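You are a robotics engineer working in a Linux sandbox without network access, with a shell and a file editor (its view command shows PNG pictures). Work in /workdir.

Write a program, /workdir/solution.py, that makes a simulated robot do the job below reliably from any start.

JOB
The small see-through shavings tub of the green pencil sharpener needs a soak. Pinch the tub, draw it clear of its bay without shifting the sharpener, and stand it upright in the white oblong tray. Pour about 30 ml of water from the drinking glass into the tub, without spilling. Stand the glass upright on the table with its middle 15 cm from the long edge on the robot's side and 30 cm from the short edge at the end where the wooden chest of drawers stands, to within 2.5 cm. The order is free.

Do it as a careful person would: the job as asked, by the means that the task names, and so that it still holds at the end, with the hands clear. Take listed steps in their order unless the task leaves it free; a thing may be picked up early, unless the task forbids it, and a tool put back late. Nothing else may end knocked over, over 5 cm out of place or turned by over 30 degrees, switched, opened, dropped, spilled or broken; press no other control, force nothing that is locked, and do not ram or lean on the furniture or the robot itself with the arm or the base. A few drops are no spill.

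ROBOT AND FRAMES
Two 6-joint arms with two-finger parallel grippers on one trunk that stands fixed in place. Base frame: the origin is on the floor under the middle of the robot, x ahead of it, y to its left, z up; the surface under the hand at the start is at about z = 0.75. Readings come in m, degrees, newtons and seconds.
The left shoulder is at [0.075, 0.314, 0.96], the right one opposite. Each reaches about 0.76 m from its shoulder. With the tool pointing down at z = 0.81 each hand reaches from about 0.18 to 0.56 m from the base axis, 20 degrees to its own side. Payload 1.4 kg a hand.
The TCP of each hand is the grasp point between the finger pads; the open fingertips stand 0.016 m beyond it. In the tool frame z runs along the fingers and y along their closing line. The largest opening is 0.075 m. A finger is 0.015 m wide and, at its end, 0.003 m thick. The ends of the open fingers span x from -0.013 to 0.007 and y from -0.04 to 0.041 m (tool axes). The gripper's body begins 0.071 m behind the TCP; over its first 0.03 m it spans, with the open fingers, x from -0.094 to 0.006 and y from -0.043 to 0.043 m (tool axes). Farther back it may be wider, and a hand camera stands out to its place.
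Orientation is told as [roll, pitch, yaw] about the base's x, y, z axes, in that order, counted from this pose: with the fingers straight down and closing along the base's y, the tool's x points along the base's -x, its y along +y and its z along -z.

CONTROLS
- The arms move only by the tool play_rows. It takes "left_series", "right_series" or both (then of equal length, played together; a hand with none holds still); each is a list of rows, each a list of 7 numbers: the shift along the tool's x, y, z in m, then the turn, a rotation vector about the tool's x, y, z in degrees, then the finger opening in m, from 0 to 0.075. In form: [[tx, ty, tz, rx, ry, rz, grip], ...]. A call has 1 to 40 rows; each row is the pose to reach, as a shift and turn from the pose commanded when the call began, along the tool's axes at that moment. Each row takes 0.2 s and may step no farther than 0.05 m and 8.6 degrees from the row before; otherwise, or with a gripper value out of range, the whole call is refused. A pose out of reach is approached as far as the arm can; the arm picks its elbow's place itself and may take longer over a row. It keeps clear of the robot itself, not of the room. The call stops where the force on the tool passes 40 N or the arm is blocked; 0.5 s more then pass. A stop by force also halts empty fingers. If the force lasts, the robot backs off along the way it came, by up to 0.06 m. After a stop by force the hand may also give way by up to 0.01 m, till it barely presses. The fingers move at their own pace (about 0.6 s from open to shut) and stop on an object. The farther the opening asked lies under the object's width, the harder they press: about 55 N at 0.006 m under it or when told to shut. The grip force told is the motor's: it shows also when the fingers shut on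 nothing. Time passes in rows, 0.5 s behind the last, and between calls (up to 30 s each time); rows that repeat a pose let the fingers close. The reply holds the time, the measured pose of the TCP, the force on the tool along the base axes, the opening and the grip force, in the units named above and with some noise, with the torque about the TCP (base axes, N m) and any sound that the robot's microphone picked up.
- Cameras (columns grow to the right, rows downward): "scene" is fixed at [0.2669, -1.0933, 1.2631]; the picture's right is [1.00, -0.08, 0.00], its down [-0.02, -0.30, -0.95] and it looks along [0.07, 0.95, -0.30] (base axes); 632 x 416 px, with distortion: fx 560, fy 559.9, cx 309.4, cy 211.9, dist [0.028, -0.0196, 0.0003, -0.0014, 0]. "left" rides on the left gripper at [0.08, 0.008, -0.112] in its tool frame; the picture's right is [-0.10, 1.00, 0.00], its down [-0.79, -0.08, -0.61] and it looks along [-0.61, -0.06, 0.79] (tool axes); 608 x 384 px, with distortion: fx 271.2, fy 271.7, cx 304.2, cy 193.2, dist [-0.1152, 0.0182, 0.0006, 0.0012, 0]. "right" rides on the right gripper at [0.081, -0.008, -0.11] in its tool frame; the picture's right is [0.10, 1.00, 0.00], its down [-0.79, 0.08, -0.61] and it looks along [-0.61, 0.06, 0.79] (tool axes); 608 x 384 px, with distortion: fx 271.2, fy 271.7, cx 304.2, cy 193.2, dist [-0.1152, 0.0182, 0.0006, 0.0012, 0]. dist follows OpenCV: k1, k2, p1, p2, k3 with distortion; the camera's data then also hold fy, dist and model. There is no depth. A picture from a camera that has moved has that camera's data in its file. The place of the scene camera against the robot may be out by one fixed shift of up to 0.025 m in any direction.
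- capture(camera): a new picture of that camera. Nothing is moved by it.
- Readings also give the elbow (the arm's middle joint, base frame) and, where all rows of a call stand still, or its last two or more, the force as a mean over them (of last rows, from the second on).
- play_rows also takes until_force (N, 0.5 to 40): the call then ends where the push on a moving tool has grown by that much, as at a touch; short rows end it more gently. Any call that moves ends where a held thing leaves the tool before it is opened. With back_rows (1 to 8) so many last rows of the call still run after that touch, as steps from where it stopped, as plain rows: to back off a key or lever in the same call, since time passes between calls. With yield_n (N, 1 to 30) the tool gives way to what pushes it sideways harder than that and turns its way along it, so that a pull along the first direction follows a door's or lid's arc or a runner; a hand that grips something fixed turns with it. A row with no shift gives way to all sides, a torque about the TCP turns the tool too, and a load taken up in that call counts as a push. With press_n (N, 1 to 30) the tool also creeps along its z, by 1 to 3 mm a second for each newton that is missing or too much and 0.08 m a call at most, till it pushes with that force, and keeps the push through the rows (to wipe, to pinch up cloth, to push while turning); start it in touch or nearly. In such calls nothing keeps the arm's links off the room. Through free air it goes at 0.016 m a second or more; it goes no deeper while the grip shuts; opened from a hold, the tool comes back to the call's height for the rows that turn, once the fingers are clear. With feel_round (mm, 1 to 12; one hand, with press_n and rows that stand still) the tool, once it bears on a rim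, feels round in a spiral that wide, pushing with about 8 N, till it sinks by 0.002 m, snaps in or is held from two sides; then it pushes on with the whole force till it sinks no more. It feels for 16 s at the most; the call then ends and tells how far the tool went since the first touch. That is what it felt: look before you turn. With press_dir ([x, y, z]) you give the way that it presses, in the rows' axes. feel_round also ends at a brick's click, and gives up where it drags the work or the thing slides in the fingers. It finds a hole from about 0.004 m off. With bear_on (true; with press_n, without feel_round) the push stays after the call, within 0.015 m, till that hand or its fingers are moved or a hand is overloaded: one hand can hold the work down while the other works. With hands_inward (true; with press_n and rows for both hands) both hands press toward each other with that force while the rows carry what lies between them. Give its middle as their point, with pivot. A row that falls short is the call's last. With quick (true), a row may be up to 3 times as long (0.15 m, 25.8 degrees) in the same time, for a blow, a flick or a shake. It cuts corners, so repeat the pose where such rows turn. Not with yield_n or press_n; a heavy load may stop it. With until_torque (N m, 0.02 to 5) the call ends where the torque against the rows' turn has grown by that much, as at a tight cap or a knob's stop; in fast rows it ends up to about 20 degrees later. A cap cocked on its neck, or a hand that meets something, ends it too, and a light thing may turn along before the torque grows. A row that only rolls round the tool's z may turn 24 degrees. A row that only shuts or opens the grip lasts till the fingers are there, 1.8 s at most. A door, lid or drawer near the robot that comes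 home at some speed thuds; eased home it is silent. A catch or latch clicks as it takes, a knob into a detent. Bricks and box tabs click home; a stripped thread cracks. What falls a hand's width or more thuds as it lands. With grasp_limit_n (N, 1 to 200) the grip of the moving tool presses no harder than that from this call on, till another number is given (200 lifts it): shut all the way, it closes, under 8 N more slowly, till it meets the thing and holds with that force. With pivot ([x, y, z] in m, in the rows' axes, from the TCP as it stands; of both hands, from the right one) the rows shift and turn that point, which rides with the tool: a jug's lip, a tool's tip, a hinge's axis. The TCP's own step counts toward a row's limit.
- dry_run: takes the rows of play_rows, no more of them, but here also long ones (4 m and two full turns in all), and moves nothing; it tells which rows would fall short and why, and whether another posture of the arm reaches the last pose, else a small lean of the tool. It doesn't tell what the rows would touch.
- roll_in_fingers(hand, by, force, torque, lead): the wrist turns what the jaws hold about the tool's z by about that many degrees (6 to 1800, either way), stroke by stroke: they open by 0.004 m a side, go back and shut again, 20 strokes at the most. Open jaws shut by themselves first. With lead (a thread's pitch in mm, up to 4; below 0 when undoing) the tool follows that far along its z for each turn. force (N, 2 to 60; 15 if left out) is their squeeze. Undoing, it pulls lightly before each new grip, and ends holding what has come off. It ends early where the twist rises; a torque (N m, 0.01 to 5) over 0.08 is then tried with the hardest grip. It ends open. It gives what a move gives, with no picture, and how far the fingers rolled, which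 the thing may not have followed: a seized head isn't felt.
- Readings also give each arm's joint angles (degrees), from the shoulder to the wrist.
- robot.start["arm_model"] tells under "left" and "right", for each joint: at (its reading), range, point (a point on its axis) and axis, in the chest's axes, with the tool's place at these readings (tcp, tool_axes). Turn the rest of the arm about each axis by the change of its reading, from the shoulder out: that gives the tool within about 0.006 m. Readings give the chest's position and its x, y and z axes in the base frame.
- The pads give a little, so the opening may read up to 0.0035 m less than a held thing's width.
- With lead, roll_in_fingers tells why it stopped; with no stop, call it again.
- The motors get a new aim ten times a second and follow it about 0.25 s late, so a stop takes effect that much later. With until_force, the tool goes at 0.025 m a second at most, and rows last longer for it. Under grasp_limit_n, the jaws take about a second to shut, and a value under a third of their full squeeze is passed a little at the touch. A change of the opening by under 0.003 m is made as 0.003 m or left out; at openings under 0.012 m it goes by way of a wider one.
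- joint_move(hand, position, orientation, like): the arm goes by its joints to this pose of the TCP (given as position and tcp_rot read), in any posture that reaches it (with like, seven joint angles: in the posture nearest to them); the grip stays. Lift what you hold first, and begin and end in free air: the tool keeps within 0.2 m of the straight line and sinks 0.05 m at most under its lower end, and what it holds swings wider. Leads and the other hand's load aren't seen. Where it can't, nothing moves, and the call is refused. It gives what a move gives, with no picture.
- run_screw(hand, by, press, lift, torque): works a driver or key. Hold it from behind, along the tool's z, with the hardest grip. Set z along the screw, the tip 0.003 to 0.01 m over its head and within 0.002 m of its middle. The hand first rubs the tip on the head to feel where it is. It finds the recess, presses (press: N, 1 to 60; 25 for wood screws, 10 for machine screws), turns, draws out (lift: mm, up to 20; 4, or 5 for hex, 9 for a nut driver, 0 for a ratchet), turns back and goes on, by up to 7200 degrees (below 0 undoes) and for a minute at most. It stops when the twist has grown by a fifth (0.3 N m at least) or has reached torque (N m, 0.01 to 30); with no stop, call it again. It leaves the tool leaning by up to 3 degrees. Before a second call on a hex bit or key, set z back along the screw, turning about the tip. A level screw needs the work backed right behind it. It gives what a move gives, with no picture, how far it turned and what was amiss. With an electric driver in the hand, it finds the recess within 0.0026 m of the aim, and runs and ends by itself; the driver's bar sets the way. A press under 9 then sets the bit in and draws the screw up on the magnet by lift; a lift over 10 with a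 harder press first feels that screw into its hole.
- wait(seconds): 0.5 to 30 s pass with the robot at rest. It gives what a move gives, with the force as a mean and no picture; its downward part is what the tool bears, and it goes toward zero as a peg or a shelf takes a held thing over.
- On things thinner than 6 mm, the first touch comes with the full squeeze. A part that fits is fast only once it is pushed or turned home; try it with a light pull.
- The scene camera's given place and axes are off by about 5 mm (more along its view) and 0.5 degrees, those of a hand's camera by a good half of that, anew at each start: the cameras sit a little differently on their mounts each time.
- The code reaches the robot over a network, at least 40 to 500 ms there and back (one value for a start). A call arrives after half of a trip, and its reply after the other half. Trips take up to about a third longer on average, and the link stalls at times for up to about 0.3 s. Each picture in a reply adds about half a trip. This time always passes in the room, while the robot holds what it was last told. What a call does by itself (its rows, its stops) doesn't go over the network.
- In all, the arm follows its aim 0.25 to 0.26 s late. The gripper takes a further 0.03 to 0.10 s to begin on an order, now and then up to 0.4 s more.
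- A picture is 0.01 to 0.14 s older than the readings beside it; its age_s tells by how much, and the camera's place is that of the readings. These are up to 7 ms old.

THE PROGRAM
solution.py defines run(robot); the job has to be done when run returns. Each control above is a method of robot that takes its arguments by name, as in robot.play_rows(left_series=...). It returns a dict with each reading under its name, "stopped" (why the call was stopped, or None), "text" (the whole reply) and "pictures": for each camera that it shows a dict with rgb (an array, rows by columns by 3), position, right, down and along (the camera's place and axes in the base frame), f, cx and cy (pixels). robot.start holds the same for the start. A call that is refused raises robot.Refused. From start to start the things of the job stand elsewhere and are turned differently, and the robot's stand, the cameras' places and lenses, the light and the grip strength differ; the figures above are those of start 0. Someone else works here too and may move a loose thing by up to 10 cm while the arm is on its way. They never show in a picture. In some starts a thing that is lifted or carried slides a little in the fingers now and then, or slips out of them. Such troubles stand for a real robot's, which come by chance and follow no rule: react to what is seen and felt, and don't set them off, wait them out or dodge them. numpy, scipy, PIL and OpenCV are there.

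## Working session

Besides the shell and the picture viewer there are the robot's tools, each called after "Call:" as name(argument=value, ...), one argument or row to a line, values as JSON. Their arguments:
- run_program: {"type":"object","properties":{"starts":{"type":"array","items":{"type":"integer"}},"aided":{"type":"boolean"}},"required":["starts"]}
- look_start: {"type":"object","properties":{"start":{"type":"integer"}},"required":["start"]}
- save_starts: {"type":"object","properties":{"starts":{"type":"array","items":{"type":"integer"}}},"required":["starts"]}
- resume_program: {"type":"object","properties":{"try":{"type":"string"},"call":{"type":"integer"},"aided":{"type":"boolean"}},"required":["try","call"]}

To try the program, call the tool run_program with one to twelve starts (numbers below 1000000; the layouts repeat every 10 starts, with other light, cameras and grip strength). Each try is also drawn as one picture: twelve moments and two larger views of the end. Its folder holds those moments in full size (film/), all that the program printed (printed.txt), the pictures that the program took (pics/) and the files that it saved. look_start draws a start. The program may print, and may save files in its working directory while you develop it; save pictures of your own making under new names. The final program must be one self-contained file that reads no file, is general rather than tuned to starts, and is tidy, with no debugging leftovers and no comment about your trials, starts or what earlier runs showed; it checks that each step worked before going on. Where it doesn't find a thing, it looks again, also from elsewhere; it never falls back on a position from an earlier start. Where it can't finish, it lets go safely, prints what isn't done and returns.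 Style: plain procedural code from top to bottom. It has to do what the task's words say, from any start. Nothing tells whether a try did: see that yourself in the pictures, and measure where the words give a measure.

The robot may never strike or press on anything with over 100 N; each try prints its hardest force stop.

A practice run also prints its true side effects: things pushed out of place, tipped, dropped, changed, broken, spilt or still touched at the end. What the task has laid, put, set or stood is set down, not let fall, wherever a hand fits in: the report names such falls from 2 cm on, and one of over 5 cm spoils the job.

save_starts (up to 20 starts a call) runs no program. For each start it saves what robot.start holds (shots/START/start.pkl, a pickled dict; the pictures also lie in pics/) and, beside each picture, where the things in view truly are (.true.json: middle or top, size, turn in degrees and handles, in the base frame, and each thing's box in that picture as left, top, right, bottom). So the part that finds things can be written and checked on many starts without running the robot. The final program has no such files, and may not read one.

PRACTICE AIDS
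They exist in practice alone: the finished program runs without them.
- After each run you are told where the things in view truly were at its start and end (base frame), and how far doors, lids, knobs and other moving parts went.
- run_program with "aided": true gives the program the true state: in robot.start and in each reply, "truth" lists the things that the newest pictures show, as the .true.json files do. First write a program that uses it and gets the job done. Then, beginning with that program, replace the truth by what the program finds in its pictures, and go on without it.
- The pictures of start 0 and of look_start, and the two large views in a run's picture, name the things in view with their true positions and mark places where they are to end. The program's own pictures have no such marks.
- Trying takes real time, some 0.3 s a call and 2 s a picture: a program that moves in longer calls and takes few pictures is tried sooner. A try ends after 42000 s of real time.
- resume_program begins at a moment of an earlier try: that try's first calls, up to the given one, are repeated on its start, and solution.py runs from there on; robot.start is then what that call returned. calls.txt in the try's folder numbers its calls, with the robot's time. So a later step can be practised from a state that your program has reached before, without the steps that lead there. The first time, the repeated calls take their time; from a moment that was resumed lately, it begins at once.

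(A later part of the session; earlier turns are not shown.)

```bash
cd /workdir && cat src/a_head.py src/b_locate.py
```

```text
"""Stands the shavings tub in the tray, pours 30 ml of water into it and stands the glass at its place.

The arms' readings are some degrees off, so every picture of a hand camera is first located against the
pattern of the table top. That also calibrates the arms. Things are then found by fitting their outlines.
Poses are 4 x 4 matrices in the base frame; lengths are in m, angles in degrees and volumes in ml.
"""
import cv2
import numpy as np
from scipy.optimize import brentq
from scipy.spatial.transform import Rotation

# The job
POUR_ML = 30.0
FROM_LONG_EDGE, FROM_SHORT_EDGE = 0.15, 0.30
TABLE_Z = 0.75

# The things. Their frames lie in the middle of their undersides; sizes are half length, half width and height
TUB_SIZE = np.array([0.038, 0.0316, 0.0396])
TRAY_SIZE, TRAY_FLOOR = np.array([0.101, 0.071, 0.015]), np.array([0.086, 0.056, 0.004])
SHARPENER_SIZE = np.array([0.055, 0.055, 0.135])
GLASS_HEIGHT, GLASS_FLOOR, GLASS_WALL = 0.085, 0.0043, 0.0023
GLASS_RADIUS, GLASS_TAPER = 0.0295, 0.065  # the inner radius at height z is GLASS_RADIUS + GLASS_TAPER * z

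# The robot
SIDE = {"left": 1, "right": -1}
WRIST = np.array([-0.044, 0.0, -0.1662])  # where the last two axes cross, in the tool frame
UPPER_ARM, FOREARM, FOREARM_CRANK, WRIST_LINK = 0.264, 0.2522, 13.76, 0.074
BEAM = np.array([[-0.07, -0.435, 0.796], [0.162, 0.435, 0.859]])  # the beam that carries the arms
OPEN = 0.075
UP = np.array([0.0, 0.0, 1.0])
FINGERS_DOWN = np.diag([-1.0, 1.0, -1.0, 1.0])

# Pictures are redrawn as those of this pinhole camera, and the table top on a grid of 1 mm
FOCAL, CENTRE, PICTURE = 272.0, np.array([390.0, 250.0]), (780, 500)
PINHOLE = np.array([[FOCAL, 0, CENTRE[0]], [0, FOCAL, CENTRE[1]], [0, 0, 1]])
CELL, GRID_ORIGIN, GRID_SHAPE = 0.001, np.array([0.03, -0.72]), (850, 1400)

# Fitting: how far a standing thing may be from a guess (shift, turn, water level), and the score that counts as seen
STANDING_SPREAD = (0.003, 0.003, 0.0001, 0.05, 0.05, 3.0, 0.004)
SEEN = 0.3


class Trouble(Exception):
    """A step did not work out."""


# ---------------------------------------------------------------- geometry

def unit(v):
    return v / (np.linalg.norm(v, axis=-1, keepdims=True) + 1e-12)


def pose(shift=(0, 0, 0), turn=(0, 0, 0)):
    """The pose, or stack of poses, with this position and rotation vector."""
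    shift, turn = np.broadcast_arrays(np.asarray(shift, float), np.asarray(turn, float))
    out = np.zeros(shift.shape[:-1] + (4, 4))
    out[..., :3, :3] = Rotation.from_rotvec(np.radians(turn)).as_matrix()
    out[..., :3, 3] = shift
    out[..., 3, 3] = 1
    return out


def standing(x, y, yaw=0.0, z=TABLE_Z):
    return pose((x, y, z), (0, 0, yaw))


def inv(frame):
    return np.linalg.inv(frame)


def apply(frame, points):
    return np.asarray(points, float) @ frame[:3, :3].T + frame[:3, 3]


def difference(a, b):
    """The shift and the turn, along the outer axes, that lead from pose b to pose a."""
    turn = Rotation.from_matrix(a[:3, :3] @ b[:3, :3].T).as_rotvec(degrees=True)
    return np.concatenate([a[:3, 3] - b[:3, 3], turn])


def nudged(frame, change):
    """The pose after such a shift and turn."""
    out = pose(turn=change[..., 3:6]) @ frame
    out[..., :3, 3] = frame[:3, 3] + change[..., :3]
    return out


def heading(v):
    return np.degrees(np.arctan2(v[1], v[0]))


def tilt_of(frame):
    return np.degrees(np.arccos(np.clip(frame[2, 2], -1, 1)))


def box_corners(low, high):
    return np.array([(x, y, z) for x in (low[0], high[0]) for y in (low[1], high[1]) for z in (low[2], high[2])])


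# ---------------------------------------------------------------- the arms

def arm_base(hand):
    return np.array([0.06, 0.3 * SIDE[hand], 0.96])


def arm_posture(hand, tool):
    """A point on each joint's axis, the axes, and how many degrees the joints have to spare."""
    wrist = apply(tool, WRIST)
    out = unit((wrist - arm_base(hand)) * (1, 1, 0))
    across = np.array([-out[1], out[0], 0.0])
    sideways = tool[:3, 2] @ across
    link = unit(tool[:3, 2] - sideways * across)
    swing_axis = (link @ out) * UP - link[2] * out
    shoulder = arm_base(hand) + 0.02 * out
    knuckle = wrist - WRIST_LINK * link
    span = np.linalg.norm(knuckle - shoulder)
    bend = np.arccos(np.clip((span ** 2 - UPPER_ARM ** 2 - FOREARM ** 2) / (2 * UPPER_ARM * FOREARM), -1, 1))
    lean = (np.arctan2((knuckle - shoulder) @ out, knuckle[2] - shoulder[2])
            - np.arctan2(FOREARM * np.sin(bend), UPPER_ARM + FOREARM * np.cos(bend)))
    elbow = shoulder + UPPER_ARM * (np.sin(lean) * out + np.cos(lean) * UP)
    nod = np.degrees(np.arctan2(-link[2], link @ out) - lean - bend) - FOREARM_CRANK + 90
    swing = np.degrees(np.arcsin(sideways))
    roll = np.degrees(np.arctan2(tool[:3, 1] @ swing_axis, -tool[:3, 0] @ swing_axis))
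    spare = min(np.degrees(bend) - 12, 150 - np.degrees(bend), 88 - abs(nod), 80 - abs(swing), 118 - abs(roll))
    return (np.array([arm_base(hand), shoulder, elbow, knuckle, wrist, wrist]),
            np.array([UP, across, across, across, swing_axis, tool[:3, 2]]), spare)


def joint_effects(hand, tool, weight_at):
    """The tool's shift and turn for a degree of each joint, and the joints' torques from 1 N of weight."""
    points, axes, _ = arm_posture(hand, tool)
    effects = np.vstack([np.radians(np.cross(axes, tool[:3, 3] - points)).T, axes.T])
    return effects, -np.cross(axes, weight_at - points)[:, 2]


def error_modes(hand, tool):
    """The ways in which the true hand may differ from its reading, each at its likely size."""
    effects, torques = joint_effects(hand, tool, apply(tool, (-0.04, 0, -0.12)))
    mount = np.kron(np.diag([0.001, 0.4]), tool[:3, :3])
    modes = np.hstack([effects * (1.0, 0.7, 0.9, 2.5, 1.8, 2.0), effects * torques * 2.0, mount, np.eye(6, 3) * 0.006])
    return np.hstack([modes * (hand == "left"), modes * (hand == "right")])


def read_pose(reply, hand):
    turn = Rotation.from_euler("xyz", reply[hand + "_tcp_rot"], degrees=True).as_rotvec(degrees=True)
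    return pose(reply[hand + "_position"], turn) @ FINGERS_DOWN


def reading_error(world, hand, tool):
    return error_modes(hand, tool) @ world["calibration"]


def tool_pose(world, hand):
    """Where the tool truly is."""
    read = read_pose(world["reply"], hand)
    return nudged(read, reading_error(world, hand, read))


def sweep(hand, start, end, count):
    """Poses from start (left out) to end, swinging round the arm's base. What is upright stays so."""
    base = arm_base(hand)
    ends = [pose(-base) @ tool @ pose(WRIST) for tool in (start, end)]
    first, last = (heading(wrist[:3, 3]) for wrist in ends)
    a, b = pose(turn=(0, 0, -first)) @ ends[0], pose(turn=(0, 0, -last)) @ ends[1]
    part = np.arange(1, count + 1)[:, None] / count
    return list(pose(base, (first + part * (last - first)) * UP) @ nudged(a, part * difference(b, a)) @ pose(-WRIST))


def play(world, hand, commands, **options):
    """Plays these commanded poses, one a row. Tells whether all of them were carried out."""
    for first in range(0, len(commands), 40):
        part = commands[first:first + 40]
        back = inv(world["command"][hand])
        rows = [difference(back @ command, np.eye(4)).tolist() + [world["opening"][hand]] for command in part]
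        reply = world["reply"] = world["robot"].play_rows(**{hand + "_series": rows}, **options)
        world["command"][hand] = part[-1]
        if reply["stopped"] or "out of reach" in reply["text"]:
            world["command"][hand] = read_pose(reply, hand)
            return False
    return True


def command_for(world, hand, tool):
    """What to command so that the tool truly comes to this pose."""
    return nudged(tool, world["trim"][hand] - reading_error(world, hand, tool))


def move(world, hand, *tools, pace=1.0):
    """Moves the tool through these true poses."""
    commands = [world["command"][hand]]
    for tool in tools:
        goal = command_for(world, hand, tool)
        probe = [commands[-1]] + sweep(hand, commands[-1], goal, 6)
        steps = np.array([difference(b, a) for a, b in zip(probe, probe[1:])])
        longest = np.linalg.norm(steps.reshape(-1, 2, 3), axis=2) / (0.035, 7.0)
        commands += sweep(hand, commands[-1], goal, int(6 * longest.max() / pace) + 1)
    return play(world, hand, commands[1:] + commands[-1:])


# ---------------------------------------------------------------- pictures, and where they were taken from

def project(camera, points):
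    local = (points - camera[:3, 3]) @ camera[:3, :3]
    return local[..., :2] / np.maximum(local[..., 2:], 1e-3) * FOCAL + CENTRE


def on_table(camera, pixels):
    rays = np.column_stack([(pixels - CENTRE) / FOCAL, np.ones(len(pixels))]) @ camera[:3, :3].T
    return camera[:3, 3] + rays * (TABLE_Z - camera[2, 3]) / rays[:, 2:]


def blur(image, sigma):
    return cv2.GaussianBlur(image, (0, 0), sigma)


def blank_out(mask, camera, corners, margin):
    """Clears the part of the mask that a convex body covers."""
    a, b = np.triu_indices(len(corners))
    points = np.linspace(corners[a], corners[b], 40).reshape(-1, 3)
    points = points[apply(inv(camera), points)[:, 2] > 0.01]
    if len(points):
        hull = cv2.convexHull(project(camera, points).astype(np.int32))
        cv2.fillConvexPoly(mask, hull, 0)
        cv2.polylines(mask, [hull], True, 0, 2 * margin)


def gripper_parts(opening):
    """The two fingers and the body, as convex sets of points in the tool frame."""
    finger = np.array([(0.007, 0, 0.016), (0.007, 0.003, 0.016), (-0.006, 0, 0.014), (0.007, 0.024, -0.050),
                       (0.007, 0.024, -0.065), (0.007, 0, -0.065), (-0.07, 0, -0.065)]) + (0, opening / 2, 0)
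    return [finger, finger * (1, -1, 1), box_corners((-0.09, -0.065, -0.13), (0.007, 0.065, -0.058))]


def make_view(picture, reply, hand, offset):
    lens = np.array([[picture["f"], 0, picture["cx"]], [0, picture.get("fy", picture["f"]), picture["cy"]], [0, 0, 1]])
    distortion = np.array(picture.get("dist", np.zeros(5)), float)
    u, v = cv2.initUndistortRectifyMap(lens, distortion, None, PINHOLE, PICTURE, cv2.CV_32FC1)
    raw = np.asarray(picture["rgb"])
    rgb = cv2.remap(raw, u, v, cv2.INTER_CUBIC, borderMode=cv2.BORDER_REPLICATE)
    axes = Rotation.from_matrix(np.column_stack([picture["right"], picture["down"], picture["along"]]))
    read = read_pose(reply, hand)
    mount = offset @ inv(read) @ pose(picture["position"], axes.as_rotvec(degrees=True))
    clear = ((u > 2) & (v > 2) & (u < raw.shape[1] - 3) & (v < raw.shape[0] - 3)).astype(np.uint8)
    return {"hand": hand, "read": read, "mount": mount, "error": np.zeros(6), "camera": read @ mount,
            "colour": np.log(rgb.astype(np.float32) + 8), "clear": clear}


def view_past_gripper(world, picture, reply, hand):
    view = make_view(picture, reply, hand, world["camera offset"][hand])
    for part in gripper_parts(reply[hand + "_grip_width"]):
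        blank_out(view["clear"], view["mount"], part, 4)
    return view


def from_above(view, image, z=TABLE_Z):
    """The image redrawn on the grid (rows along x, columns along y), as if it all lay at height z."""
    camera = view["camera"]
    to_ray = np.column_stack([(0, CELL, 0), (CELL, 0, 0), np.append(GRID_ORIGIN, z) - camera[:3, 3]])
    warp = PINHOLE @ camera[:3, :3].T @ to_ray
    rows, columns = np.ogrid[:GRID_SHAPE[0], :GRID_SHAPE[1]]
    top = cv2.warpPerspective(image, warp, GRID_SHAPE[::-1], flags=cv2.INTER_LINEAR | cv2.WARP_INVERSE_MAP)
    top[warp[2, 0] * columns < -warp[2, 1] * rows - warp[2, 2]] = 0
    return top


def grid_points(cells, z=TABLE_Z):
    return np.column_stack([GRID_ORIGIN + CELL * cells, np.full(len(cells), z)])


def table_pattern(view):
    """The fine pattern of the table top from above, and how sharply the view shows each cell."""
    x, y, z = view["camera"][:3, 3] - np.append(GRID_ORIGIN, TABLE_Z)
    rows, columns = np.ogrid[:GRID_SHAPE[0], :GRID_SHAPE[1]]
    sharpness = (FOCAL * CELL * z / ((rows * CELL - x) ** 2 + z * z + (columns * CELL - y) ** 2)).astype(np.float32)
    clear = view["clear"].copy()
    blank_out(clear, view["camera"], box_corners(*BEAM), 4)
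    seen = (from_above(view, clear) * (sharpness > 0.27)).astype(np.float32)
    light = from_above(view, blur(view["colour"] @ np.float32([0.5, 0.35, 0.15]), 0.6))
    pattern = (blur(light, 1) - blur(light * seen, 4) / (blur(seen, 4) + 1e-6)) * seen
    pattern /= np.sqrt(cv2.blur(pattern * pattern, (15, 15)) + 0.012 ** 2)
    seen = cv2.erode(seen, np.ones((5, 5)))
    return pattern * seen, seen * np.minimum(sharpness, 1)


def match_patches(first, second, reach, half, stride):
    """Patches of one table pattern, where they lie in another, and in which direction that is sure."""
    shared = cv2.erode((first[1] * second[1] > 0).astype(np.uint8), np.ones((2 * half + 1, 2 * half + 1)))
    edge = half + reach
    found = []
    for i, j in edge + stride * np.argwhere(shared[edge:-edge:stride, edge:-edge:stride]):
        likeness = cv2.matchTemplate(second[0][i - edge:i + edge + 1, j - edge:j + edge + 1],
                                     first[0][i - half:i + half + 1, j - half:j + half + 1], cv2.TM_CCOEFF_NORMED)
        _, best, _, (x, y) = cv2.minMaxLoc(likeness)
        if best < 0.42 or min(x, y) < 1 or max(x, y) >= 2 * reach:
            continue
        near = likeness[y - 1:y + 2, x - 1:x + 2]
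        skew = (near[0, 2] + near[2, 0] - near[0, 0] - near[2, 2]) / 4
        peak = np.array([[2 * best - near[0, 1] - near[2, 1], skew], [skew, 2 * best - near[1, 0] - near[1, 2]]])
        if np.linalg.det(peak) > 1e-5:
            fine = np.linalg.solve(2 * peak, [near[2, 1] - near[0, 1], near[1, 2] - near[1, 0]]).clip(-1, 1)
            sure = np.linalg.cholesky(peak / np.trace(peak))
            found.append([i, j, *(fine + (i + y - reach, j + x - reach)), *sure.ravel()])
    found = np.reshape(found, (-1, 8))
    return grid_points(found[:, :2]), grid_points(found[:, 2:4]), found[:, 4:].reshape(-1, 2, 2)


def mismatch(camera_a, camera_b, pixels_a, pixels_b, sure):
    """How far apart two cameras put the same spots of the table, per metre of their height."""
    gap = on_table(camera_a, pixels_a) - on_table(camera_b, pixels_b)
    return np.einsum("ni,nij->nj", gap[:, :2], sure) * 2 / (camera_a[2, 3] + camera_b[2, 3] - 2 * TABLE_Z)


def error_covariance(views):
    modes = np.vstack([error_modes(view["hand"], view["read"]) for view in views])
    return modes, modes @ modes.T + np.diag(np.tile([0.001] * 3 + [0.25] * 3, len(views)) ** 2)


def set_error(view, error):
    view["error"] = error
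    view["camera"] = nudged(view["read"], error) @ view["mount"]


def adjust(views, links, expected, covariance, tolerances):
    """Shifts and turns the views till the linked spots agree. Links to a view not listed hold it still."""
    steps = np.diag([1e-5] * 3 + [1e-3] * 3)
    place = {id(view): 6 * k + np.arange(6) for k, view in enumerate(views)}
    prior = np.linalg.inv(covariance)
    for tolerance in tolerances:
        errors = np.concatenate([view["error"] for view in views])
        stiffness, pull, agreeing = prior.copy(), prior @ (errors - expected), 0
        varied = {id(view): nudged(view["read"], view["error"] + steps) @ view["mount"] for view in views}
        for a, b, *spots in links:
            gap = mismatch(a["camera"], b["camera"], *spots)
            slopes = [mismatch(camera, b["camera"], *spots) for camera in varied[id(a)]]
            slopes += [mismatch(a["camera"], camera, *spots) for camera in varied.get(id(b), [])]
            slopes = (np.stack(slopes, -1) - gap[..., None]) / np.resize(steps.diagonal(), len(slopes))
            size = np.linalg.norm(gap, axis=1) / tolerance
            weight = 1 / ((1 + size ** 2) * max(tolerance, 0.002)) ** 2
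            index = np.concatenate([place[id(view)] for view in (a, b) if id(view) in place])
            stiffness[np.ix_(index, index)] += np.einsum("n,nki,nkj->ij", weight, slopes, slopes)
            pull[index] += np.einsum("n,nki,nk->i", weight, slopes, gap)
            agreeing += np.sum(size < 1.5)
        for view, error in zip(views, (errors - np.linalg.solve(stiffness, pull)).reshape(-1, 6)):
            set_error(view, error)
    return agreeing


def link(a, b, pattern_a, pattern_b, *search):
    here, there, sure = match_patches(pattern_a, pattern_b, *search)
    return a, b, project(a["camera"], here), project(b["camera"], there), sure


def calibrate(world):
    """Estimates the arms' errors from all the views that have been located."""
    modes, covariance = error_covariance(world["located"])
    errors = np.concatenate([view["error"] for view in world["located"]])
    world["calibration"] = modes.T @ np.linalg.solve(covariance, errors)


def map_table(world, views):
    """Locates the views against each other and merges them into one pattern of the table top."""
    _, covariance = error_covariance(views)
    for reach, half, stride in ((45, 32, 40), (30, 28, 40), (15, 24, 40), (6, 24, 32), (4, 24, 32)):
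        patterns = [table_pattern(view) for view in views]
        links = [link(views[i], views[j], patterns[i], patterns[j], reach, half, stride)
                 for i in range(len(views)) for j in range(i)]
        agreeing = adjust(views, links, 0, covariance, np.geomspace(reach * 0.002, 0.0015, 12))
    if agreeing < max(150, 0.5 * sum(len(entry[2]) for entry in links)):
        raise Trouble("the pictures of the table top do not fit together")
    patterns = [table_pattern(view) for view in views]
    weight = sum(sharpness ** 2 for _, sharpness in patterns)
    world["pattern"] = sum(pattern * sharpness ** 2 for pattern, sharpness in patterns) / (weight + 1e-6), weight
    world["located"] = [{key: view[key] for key in ("hand", "read", "error")} for view in views]
    calibrate(world)
    note("map", agreeing, sum(len(entry[2]) for entry in links))  #DEV


def locate(world, view):
    """Finds where a new view was taken from, by the calibration and the pattern of the table top."""
    expected = reading_error(world, view["hand"], view["read"])
    overhead = {"camera": pose((0.4, 0, TABLE_Z + 0.3)) @ FINGERS_DOWN}
    covariance = np.diag([0.002] * 3 + [0.5] * 3) ** 2
    set_error(view, expected)
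    for reach in (14, 4):
        spots = link(view, overhead, table_pattern(view), world["pattern"], reach, 18, 18)
        agreeing = adjust([view], [spots], expected, covariance, np.geomspace(reach * 0.002, 0.002, 8))
    note("locate", view["hand"], agreeing, len(spots[2]), (view["error"] - expected) * MM)  #DEV
    if agreeing < max(15, 0.5 * len(spots[2])):
        set_error(view, expected)
    else:
        world["located"].append({key: view[key] for key in ("hand", "read", "error")})
        calibrate(world)


def take_picture(world, hand):
    return world["robot"].capture(camera=hand)["pictures"][hand], world["reply"], hand


def look(world, hand):
    view = view_past_gripper(world, *take_picture(world, hand))
    locate(world, view)
    return view
```

```bash
cd /workdir && cat src/c_fit.py src/d_things.py src/e_job.py dev/rec.py dev/ds.py
```

```text
# ---------------------------------------------------------------- fitting outlines to pictures

def edge_fields(view):
    """The view's edges, sharp and blurred. Each pixel: twice the edge's direction as a vector, and visibility."""
    if "edges" not in view:
        mix = np.float32([[0.45, 0.8, 0.5], [0.25, -0.8, 0.0], [0.1, 0.0, -0.5]])
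        smooth = blur(view["colour"] @ mix, 0.9)
        du, dv = (cv2.Sobel(smooth, -1, *order, scale=1 / 8) for order in ((1, 0), (0, 1)))
        energy = (du * du + dv * dv).sum(2)
        scale = view["clear"] / (0.6 * energy + 0.8 * blur(energy, 3) + 0.02 ** 2)
        field = np.dstack([(dv * dv - du * du).sum(2) * scale, -2 * (du * dv).sum(2) * scale, view["clear"]])
        view["edges"] = blur(field, 0.5), blur(field, 2.5)
    return view["edges"]


def sample(image, pixels):
    pixels = pixels.clip(-9, 9999).astype(np.float32)
    return cv2.remap(image, pixels[..., 0], pixels[..., 1], cv2.INTER_LINEAR)


def edge_support(view, frames, points, tangents, blurred=False):
    """How well edges follow an outline at each of its points, and whether the point is in sight.

    The outline is given in its own frame; frames is a stack of poses to try it at.
    """
    local = inv(view["camera"]) @ frames
    turn = local[:, :3, :3].transpose(0, 2, 1)
    at, along = points @ turn + local[:, None, :3, 3], tangents @ turn
    ray = at[..., :2] / np.maximum(at[..., 2:], 1e-3)
    u, v = np.moveaxis(along[..., :2] - ray * along[..., 2:], -1, 0)
    edge = sample(edge_fields(view)[blurred], ray * FOCAL + CENTRE)
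    return (edge[..., 0] * (u * u - v * v) + edge[..., 1] * 2 * u * v) / (u * u + v * v + 0.01), edge[..., 2]


def strokes(lines, spacing):
    """Points along straight lines, and their tangents."""
    points, tangents = [], []
    for a, b in np.array(lines, float):
        count = max(1, round(np.linalg.norm(b - a) / spacing))
        points += [a + (b - a) * (k + 0.5) / count for k in range(count)]
        tangents += [unit(b - a)] * count
    return np.array(points), np.array(tangents)


def best_fit(score, spread, rounds=18, tries=240):
    """The parameters, of about the size of spread, that score(parameters, blurred) likes best."""
    random = np.random.default_rng(0)
    mean, covariance = np.zeros(len(spread)), np.eye(len(spread))
    for k in range(rounds):
        guesses = random.multivariate_normal(mean, covariance, tries)
        guesses[0] = mean
        merit = score(guesses * spread, k < rounds // 4) - 0.002 * (guesses ** 2).sum(1)
        best = guesses[np.argsort(-merit)[:tries // 12]]
        covariance = 0.3 * covariance + 0.7 * (best - mean).T @ (best - mean) / len(best)
        mean = best.mean(0)
    return mean * spread


def camera_offset(views):
    """How far a hand's camera sits from its given place, judged by where it sees the open fingers."""
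    outer = [(0.007, y, z) for y, z in ((0.0375, 0.015), (0.040, 0.015), (0.0436, -0.005), (0.0463, -0.015), (0.059, -0.045))]
    inner = [(x, 0.0375, z) for x, z in ((0.005, 0.015), (-0.005, 0.0127), (-0.010, 0.0075), (-0.025, -0.0154))]
    lines = np.array([line for edge in (outer, inner) for line in zip(edge, edge[1:])])
    outline = strokes([*lines, *(lines * (1, -1, 1))], 0.003)

    def score(shifts, blurred):
        return np.mean([edge_support(view, view["read"] @ pose(-shifts), *outline, blurred)[0] for view in views], (0, 2))

    return pose(best_fit(score, [0.004] * 3))


# ---------------------------------------------------------------- the things and how they are found

def rectangle(half_x, half_y, z, corner):
    return [line for s in (-1, 1) for line in (((corner - half_x, s * half_y, z), (half_x - corner, s * half_y, z)),
                                               ((s * half_x, corner - half_y, z), (s * half_x, half_y - corner, z)))]


def tub_lines():
    x, y, top = TUB_SIZE
    uprights = [((a, b, 0.002), (a, b, top)) for a in (0.001 - x, x - 0.001) for b in (0.001 - y, y - 0.001)]
    return rectangle(x, y, top, 0.004) + rectangle(x, y, 0.0005, 0.004) + uprights


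FIXED_OUTLINES = {"tub": strokes(tub_lines(), 0.011), "tray": strokes(rectangle(*TRAY_SIZE, 0.018), 0.013)}


def glass_outline(view, frames, levels):
    """The water's surface, floor and sides and the glass's sides and rim, as this view sees them."""
    eye, up = (inv(frames) @ view["camera"][:, 3]).T[..., None], frames[:, 2].T[..., None]
    facing = np.arctan2(eye[1], eye[0])
    ring = facing + np.radians(np.arange(5, 360, 10))
    grazing = np.arccos(np.clip((GLASS_RADIUS + GLASS_TAPER * eye[2]) / np.hypot(eye[0], eye[1]), -1, 1))
    flanks, part = facing + grazing * np.repeat([-1, 1], 8), np.tile(np.linspace(0.06, 0.94, 8), 2)

    def surface(angle):
        rise = up[0] * np.cos(angle) + up[1] * np.sin(angle)
        z = (up[2] * levels[:, None] - GLASS_RADIUS * rise) / (up[2] + GLASS_TAPER * rise)
        return z.clip(GLASS_FLOOR, GLASS_HEIGHT)

    points, tangents = [], []
    for angle, z, wall, runs in ((ring, surface(ring), 0, "level"),
                                 (facing + np.radians(np.arange(-68, 69, 8)), GLASS_FLOOR, 0, "round"),
                                 (flanks, GLASS_FLOOR + part * (surface(flanks) - GLASS_FLOOR), 0, "up"),
                                 (flanks, GLASS_HEIGHT * (0.6 + 0.4 * part), GLASS_WALL, "up"),
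                                 (ring[:, ::2], GLASS_HEIGHT, GLASS_WALL, "round")):
        c, s, one = np.cos(angle), np.sin(angle), np.ones_like(angle)
        radius = GLASS_RADIUS + GLASS_TAPER * z + wall
        points.append(np.dstack([radius * c, radius * s, z * one]))
        if runs == "up":
            tangents.append(np.dstack([GLASS_TAPER * c, GLASS_TAPER * s, one]))
        else:
            axis = frames[:, None, 2, :3] if runs == "level" else UP
            tangents.append(unit(np.cross(axis, np.dstack([c, s, -GLASS_TAPER * one]))))
    return np.hstack(points), np.hstack(tangents)


def likeness(views, name, frames, levels, blurred):
    """How well the views show the thing at each of these poses: about 0 for not at all, 0.6 for plainly."""
    support, seen = np.zeros(len(frames)), np.zeros(len(frames))
    for view in views:
        near = np.all(np.abs(project(view["camera"], frames[:, :3, 3]) - CENTRE) < 1.3 * CENTRE, axis=1)
        if near.any():
            outline = FIXED_OUTLINES.get(name) or glass_outline(view, frames[near], levels[near])
            edges, visible = edge_support(view, frames[near], *outline, blurred)
            support[near] += edges.mean(1)
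            seen[near] += visible.mean(1)
    return support / (seen + 0.1 * len(views))


def refit(views, name, frame, level, spread, pivot=np.eye(4), **effort):
    """Fits a thing near a guess of its pose and water level. It may shift and turn about the pivot."""
    def placed(change):
        return frame @ pivot @ pose(change[..., :3], change[..., 3:6]) @ inv(pivot), level + change[..., 6]

    def score(changes, blurred):
        return likeness(views, name, *placed(changes), blurred)

    change = best_fit(score, np.array(spread), **effort)
    return dict(zip(("pose", "level"), placed(change)), score=score(change[None], False)[0])


def find(views, name, low, high, z=TABLE_Z):
    """Searches a rectangle of the table for a thing that stands upright. None if it is not seen."""
    yaws, levels = {"tub": (np.arange(0, 180, 12), [0]), "tray": (np.arange(0, 180, 6), [0]),
                    "glass": ([0], np.arange(0.022, 0.065, 0.008))}[name]
    places = np.mgrid[low[0]:high[0]:0.006, low[1]:high[1]:0.006, z:z + 0.5].reshape(3, -1).T
    kinds = [(yaw, level) for yaw in yaws for level in levels]
    scores = np.array([likeness(views, name, pose(places, yaw * UP), np.full(len(places), level), True)
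                       for yaw, level in kinds])
    fits = []
    for _ in range(8):
        kind, place = np.unravel_index(scores.argmax(), scores.shape)
        yaw, level = kinds[kind]
        fits.append(refit(views, name, pose(places[place], yaw * UP), level, STANDING_SPREAD, rounds=12, tries=120))
        scores[:, np.linalg.norm(places - places[place], axis=1) < 0.015] = -1
    best = max(fits, key=lambda fit: fit["score"])
    note("find", name, [(round(f["score"], 2), int(1000 * np.linalg.norm(difference(f["pose"], best["pose"])[:2]))) for f in fits], best["pose"][:3, 3], best["level"])  #DEV
    return best if best["score"] > SEEN else None


def table_edge(views, outward, offsets, stretch):
    """The line at which the reddish wood ends, on the side that faces the given heading: its normal and offset."""
    line = strokes([((0, stretch[0], 0), (0, stretch[1], 0))], 0.012)
    redness = [blur(view["colour"][..., 0] - view["colour"][..., 2], 1) for view in views]

    def score(guesses, blurred):
        frames = pose(turn=guesses[:, 1:] * UP) @ pose(guesses[:, :1] * (1, 0, 0) + TABLE_Z * UP)
        sides = [(line[0] + (x, 0, 0)) @ frames[:, :3, :3].transpose(0, 2, 1) + frames[:, None, :3, 3] for x in (-0.005, 0.005)]
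        total, seen = 0, 0.5
        for view, red in zip(views, redness):
            edges, visible = edge_support(view, frames, *line, blurred)
            inside, outside = (sample(red, project(view["camera"], points)) for points in sides)
            total = total + (0.4 * edges + visible * np.clip(1.5 * (inside - outside), -0.6, 0.6)).mean(1)
            seen = seen + visible.mean(1)
        return total / seen

    guesses = np.mgrid[offsets[0]:offsets[1]:0.003, outward - 8:outward + 8:0.5].reshape(2, -1).T
    rough = guesses[score(guesses, True).argmax()]
    best = rough + best_fit(lambda changes, blurred: score(rough + changes, blurred), [0.002, 0.3], rounds=8, tries=60)
    note("edge", best, score(best[None], False), score(guesses[abs(guesses[:, 0] - best[0]) > 0.03], True).max())  #DEV
    if score(best[None], False)[0] < 0.3:
        raise Trouble("an edge of the table is not to be seen")
    return pose(turn=best[1] * UP)[:2, 0], best[0]


def find_beam(views):
    """The beam's box. The frame of the pictures may lie a centimetre off the robot's own."""
    (_, right, bottom), (front, left, top) = BEAM
    outline = strokes([((front, right, z), (front, left, z)) for z in (bottom, top)], 0.02)
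    shifts = np.arange(-0.03, 0.03, 0.001)[:, None] * (1, 0, 0)
    return BEAM + shifts[sum(edge_support(view, pose(shifts), *outline)[0].sum(1) for view in views).argmax()]


def find_sharpener(views):
    """The middle of the largest patch that looks green from every side, at the height of the sharpener's lid."""
    green, seen = 0, 0
    for view in views:
        colour = blur(view["colour"], 1.5)
        is_green = (colour[..., 1] - colour[..., 0] > 0.05) & (colour[..., 1] - colour[..., [0, 2]].mean(2) > 0.12)
        green = green + from_above(view, view["clear"] * np.float32(is_green), TABLE_Z + 0.085)
        seen = seen + from_above(view, np.float32(view["clear"]), TABLE_Z + 0.085)
    patches, _ = cv2.findContours(np.uint8(green > 0.6 * seen + 0.5), cv2.RETR_EXTERNAL, cv2.CHAIN_APPROX_SIMPLE)
    if not patches:
        raise Trouble("the sharpener is not to be seen")
    (column, row), size, angle = cv2.minAreaRect(max(patches, key=cv2.contourArea))
    note("sharpener", size, angle)  #DEV
    return {"pose": pose(grid_points(np.array([[row, column]]))[0], -angle * UP)}


def water_volume(level, tilt=0.0):
    """What the glass holds at this tilt when the surface crosses its axis at this level."""
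    z, step = np.linspace(GLASS_FLOOR, GLASS_HEIGHT, 400, endpoint=False, retstep=True)
    radius = GLASS_RADIUS + GLASS_TAPER * (z + step / 2)
    dry = np.clip((z + step / 2 - level) / (radius * np.tan(np.radians(max(tilt, 1.0)))), -1, 1)
    return 1e6 * step * np.sum(radius ** 2 * (np.arccos(dry) - dry * np.sqrt(1 - dry ** 2)))


def hand_pose(x, y, z, yaw=0.0, pitch=0.0):
    """The tool with its fingers down, then pitched away from its camera, which faces the yaw."""
    return pose((x, y, z), (0, 0, yaw)) @ pose(turn=(0, -pitch, 0)) @ FINGERS_DOWN


def park(world, hand):
    return move(world, hand, hand_pose(0.27, 0.37 * SIDE[hand], 0.97, 10 * SIDE[hand], 10))


def survey(world):
    """Looks the table over with both hands."""
    views = []
    for hand in SIDE:
        park(world, hand)
    for hand, side in SIDE.items():
        shots = []
        for x, y, z, yaw, pitch in ((0.39, 0.27, 0.95, 85, 0), (0.27, 0.22, 0.96, 0, 5), (0.40, 0.34, 0.95, -80, 0),
                                    (0.38, 0.08, 0.94, -100, 0), (0.30, 0.10, 0.96, -20, 15)):
            move(world, hand, hand_pose(x, y * side, z, yaw * side, pitch))
            shots.append(take_picture(world, hand))
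        park(world, hand)
        world["camera offset"][hand] = camera_offset([make_view(*shot, np.eye(4)) for shot in shots])
        views += [view_past_gripper(world, *shot) for shot in shots]
    map_table(world, views)
    return views


def new_world(robot):
    return {"robot": robot, "reply": robot.start, "calibration": np.zeros(42), "camera offset": {},
            "command": {hand: read_pose(robot.start, hand) for hand in SIDE},
            "trim": {hand: np.zeros(6) for hand in SIDE}, "opening": {hand: OPEN for hand in SIDE}}



# ---- development wrapper
import pickle as _pickle, time as _time, traceback as _tb
MM = np.array([1000, 1000, 1000, 1, 1, 1])
np.set_printoptions(legacy='1.25', suppress=True, precision=3, linewidth=200)
_LOG = []
_OUT = [None]
_KEEP = {}
def note(*a):
    if _OUT[0]:
        print(f'[{len(_LOG) - 1}]', *[round(float(x), 4) if isinstance(x, (float, np.floating)) else x for x in a], file=_OUT[0], flush=True)
def keep(name, value):
    _KEEP.setdefault(name, []).append((len(_LOG) - 1, value))
def truth(name):
    for _, _, r in _LOG[::-1]:
        for x in r.get('truth') or []:
            if x['name'] == name:
                return x
class _Rec:
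    def __init__(self, robot):
        self._r = robot; self.start = robot.start; _LOG.append(('start', {}, robot.start))
    def __getattr__(self, name):
        f = getattr(self._r, name)
        if name == 'Refused':
            return f
        def call(**kw):
            r = f(**kw); _LOG.append((name, kw, r))
            odd = [l for l in r['text'].split('\n') if not l.startswith(('t:', 'left_', 'right_', 'chest', 'left joints', 'right joints', 'taken'))]
            if odd or r['stopped']:
                note('!!', r['stopped'], odd)
            return r
        return call
_inner = globals().get('probe') or globals().get('run')
def run(robot):
    _OUT[0] = open('say.txt', 'w')
    try:
        _inner(_Rec(robot))
    finally:
        note('cpu', _time.process_time())
        _pickle.dump(_LOG, open('log.pkl', 'wb')); _pickle.dump(_KEEP, open('keep.pkl', 'wb'))
import sys, os, pickle, glob
sys.path.insert(0,'/workdir')
from sol import *
from mont import mont
def log(run): return pickle.load(open(run+'/log.pkl','rb'))
def load(run, fresh=False, nsurvey=10):
    f='/tmp/ds_'+os.path.basename(run)+'.pkl'
    if os.path.exists(f) and not fresh: return pickle.load(open(f,'rb'))
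    V=[];T={}
    for k,(name,kw,r) in enumerate(log(run)):
        if 'left_position' in r: last=r
        T={**T,**{t['name']:t for t in r.get('truth',[])}}
        if name=='capture' and kw['camera']!='scene':
            V.append(((r['pictures'][kw['camera']],last,kw['camera']),T,k))
    w={'calibration':np.zeros(42),'camera offset':{h:camera_offset([make_view(*s,np.eye(4)) for s,_,_ in V[:nsurvey] if s[2]==h]) for h in SIDE}}
    V=[dict(view_past_gripper(w,*s),truth=T,call=k) for s,T,k in V]
    map_table(w,V[:nsurvey])
    for v in V[nsurvey:]: locate(w,v)
    pickle.dump((w,V),open(f,'wb')); return w,V
def bgr(v): return (np.exp(v['colour'])-8).clip(0,255).astype(np.uint8)[...,::-1].copy()
R7=sorted(glob.glob('/workdir/runs/007_*'))

def draw(v,items,im=None,scale=1):
    im=bgr(v) if im is None else im
    if scale!=1: im=cv2.resize(im,None,fx=scale,fy=scale,interpolation=cv2.INTER_CUBIC)
    for P,c in items:
        for p in (project(v['camera'],P)+.5)*scale-.5:
            if abs(p).max()<9999: cv2.circle(im,(int(p[0]*8),int(p[1]*8)),9,c,-1,cv2.LINE_AA,3)
    return im
def crop(v,im,P,s,scale=1):
    c=(project(v['camera'],np.array(P,float))*scale).clip(0,9999); return cv2.getRectSubPix(im,(int(2*s*scale),)*2,(float(int(c[0]))+.5,float(int(c[1]))+.5))
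```

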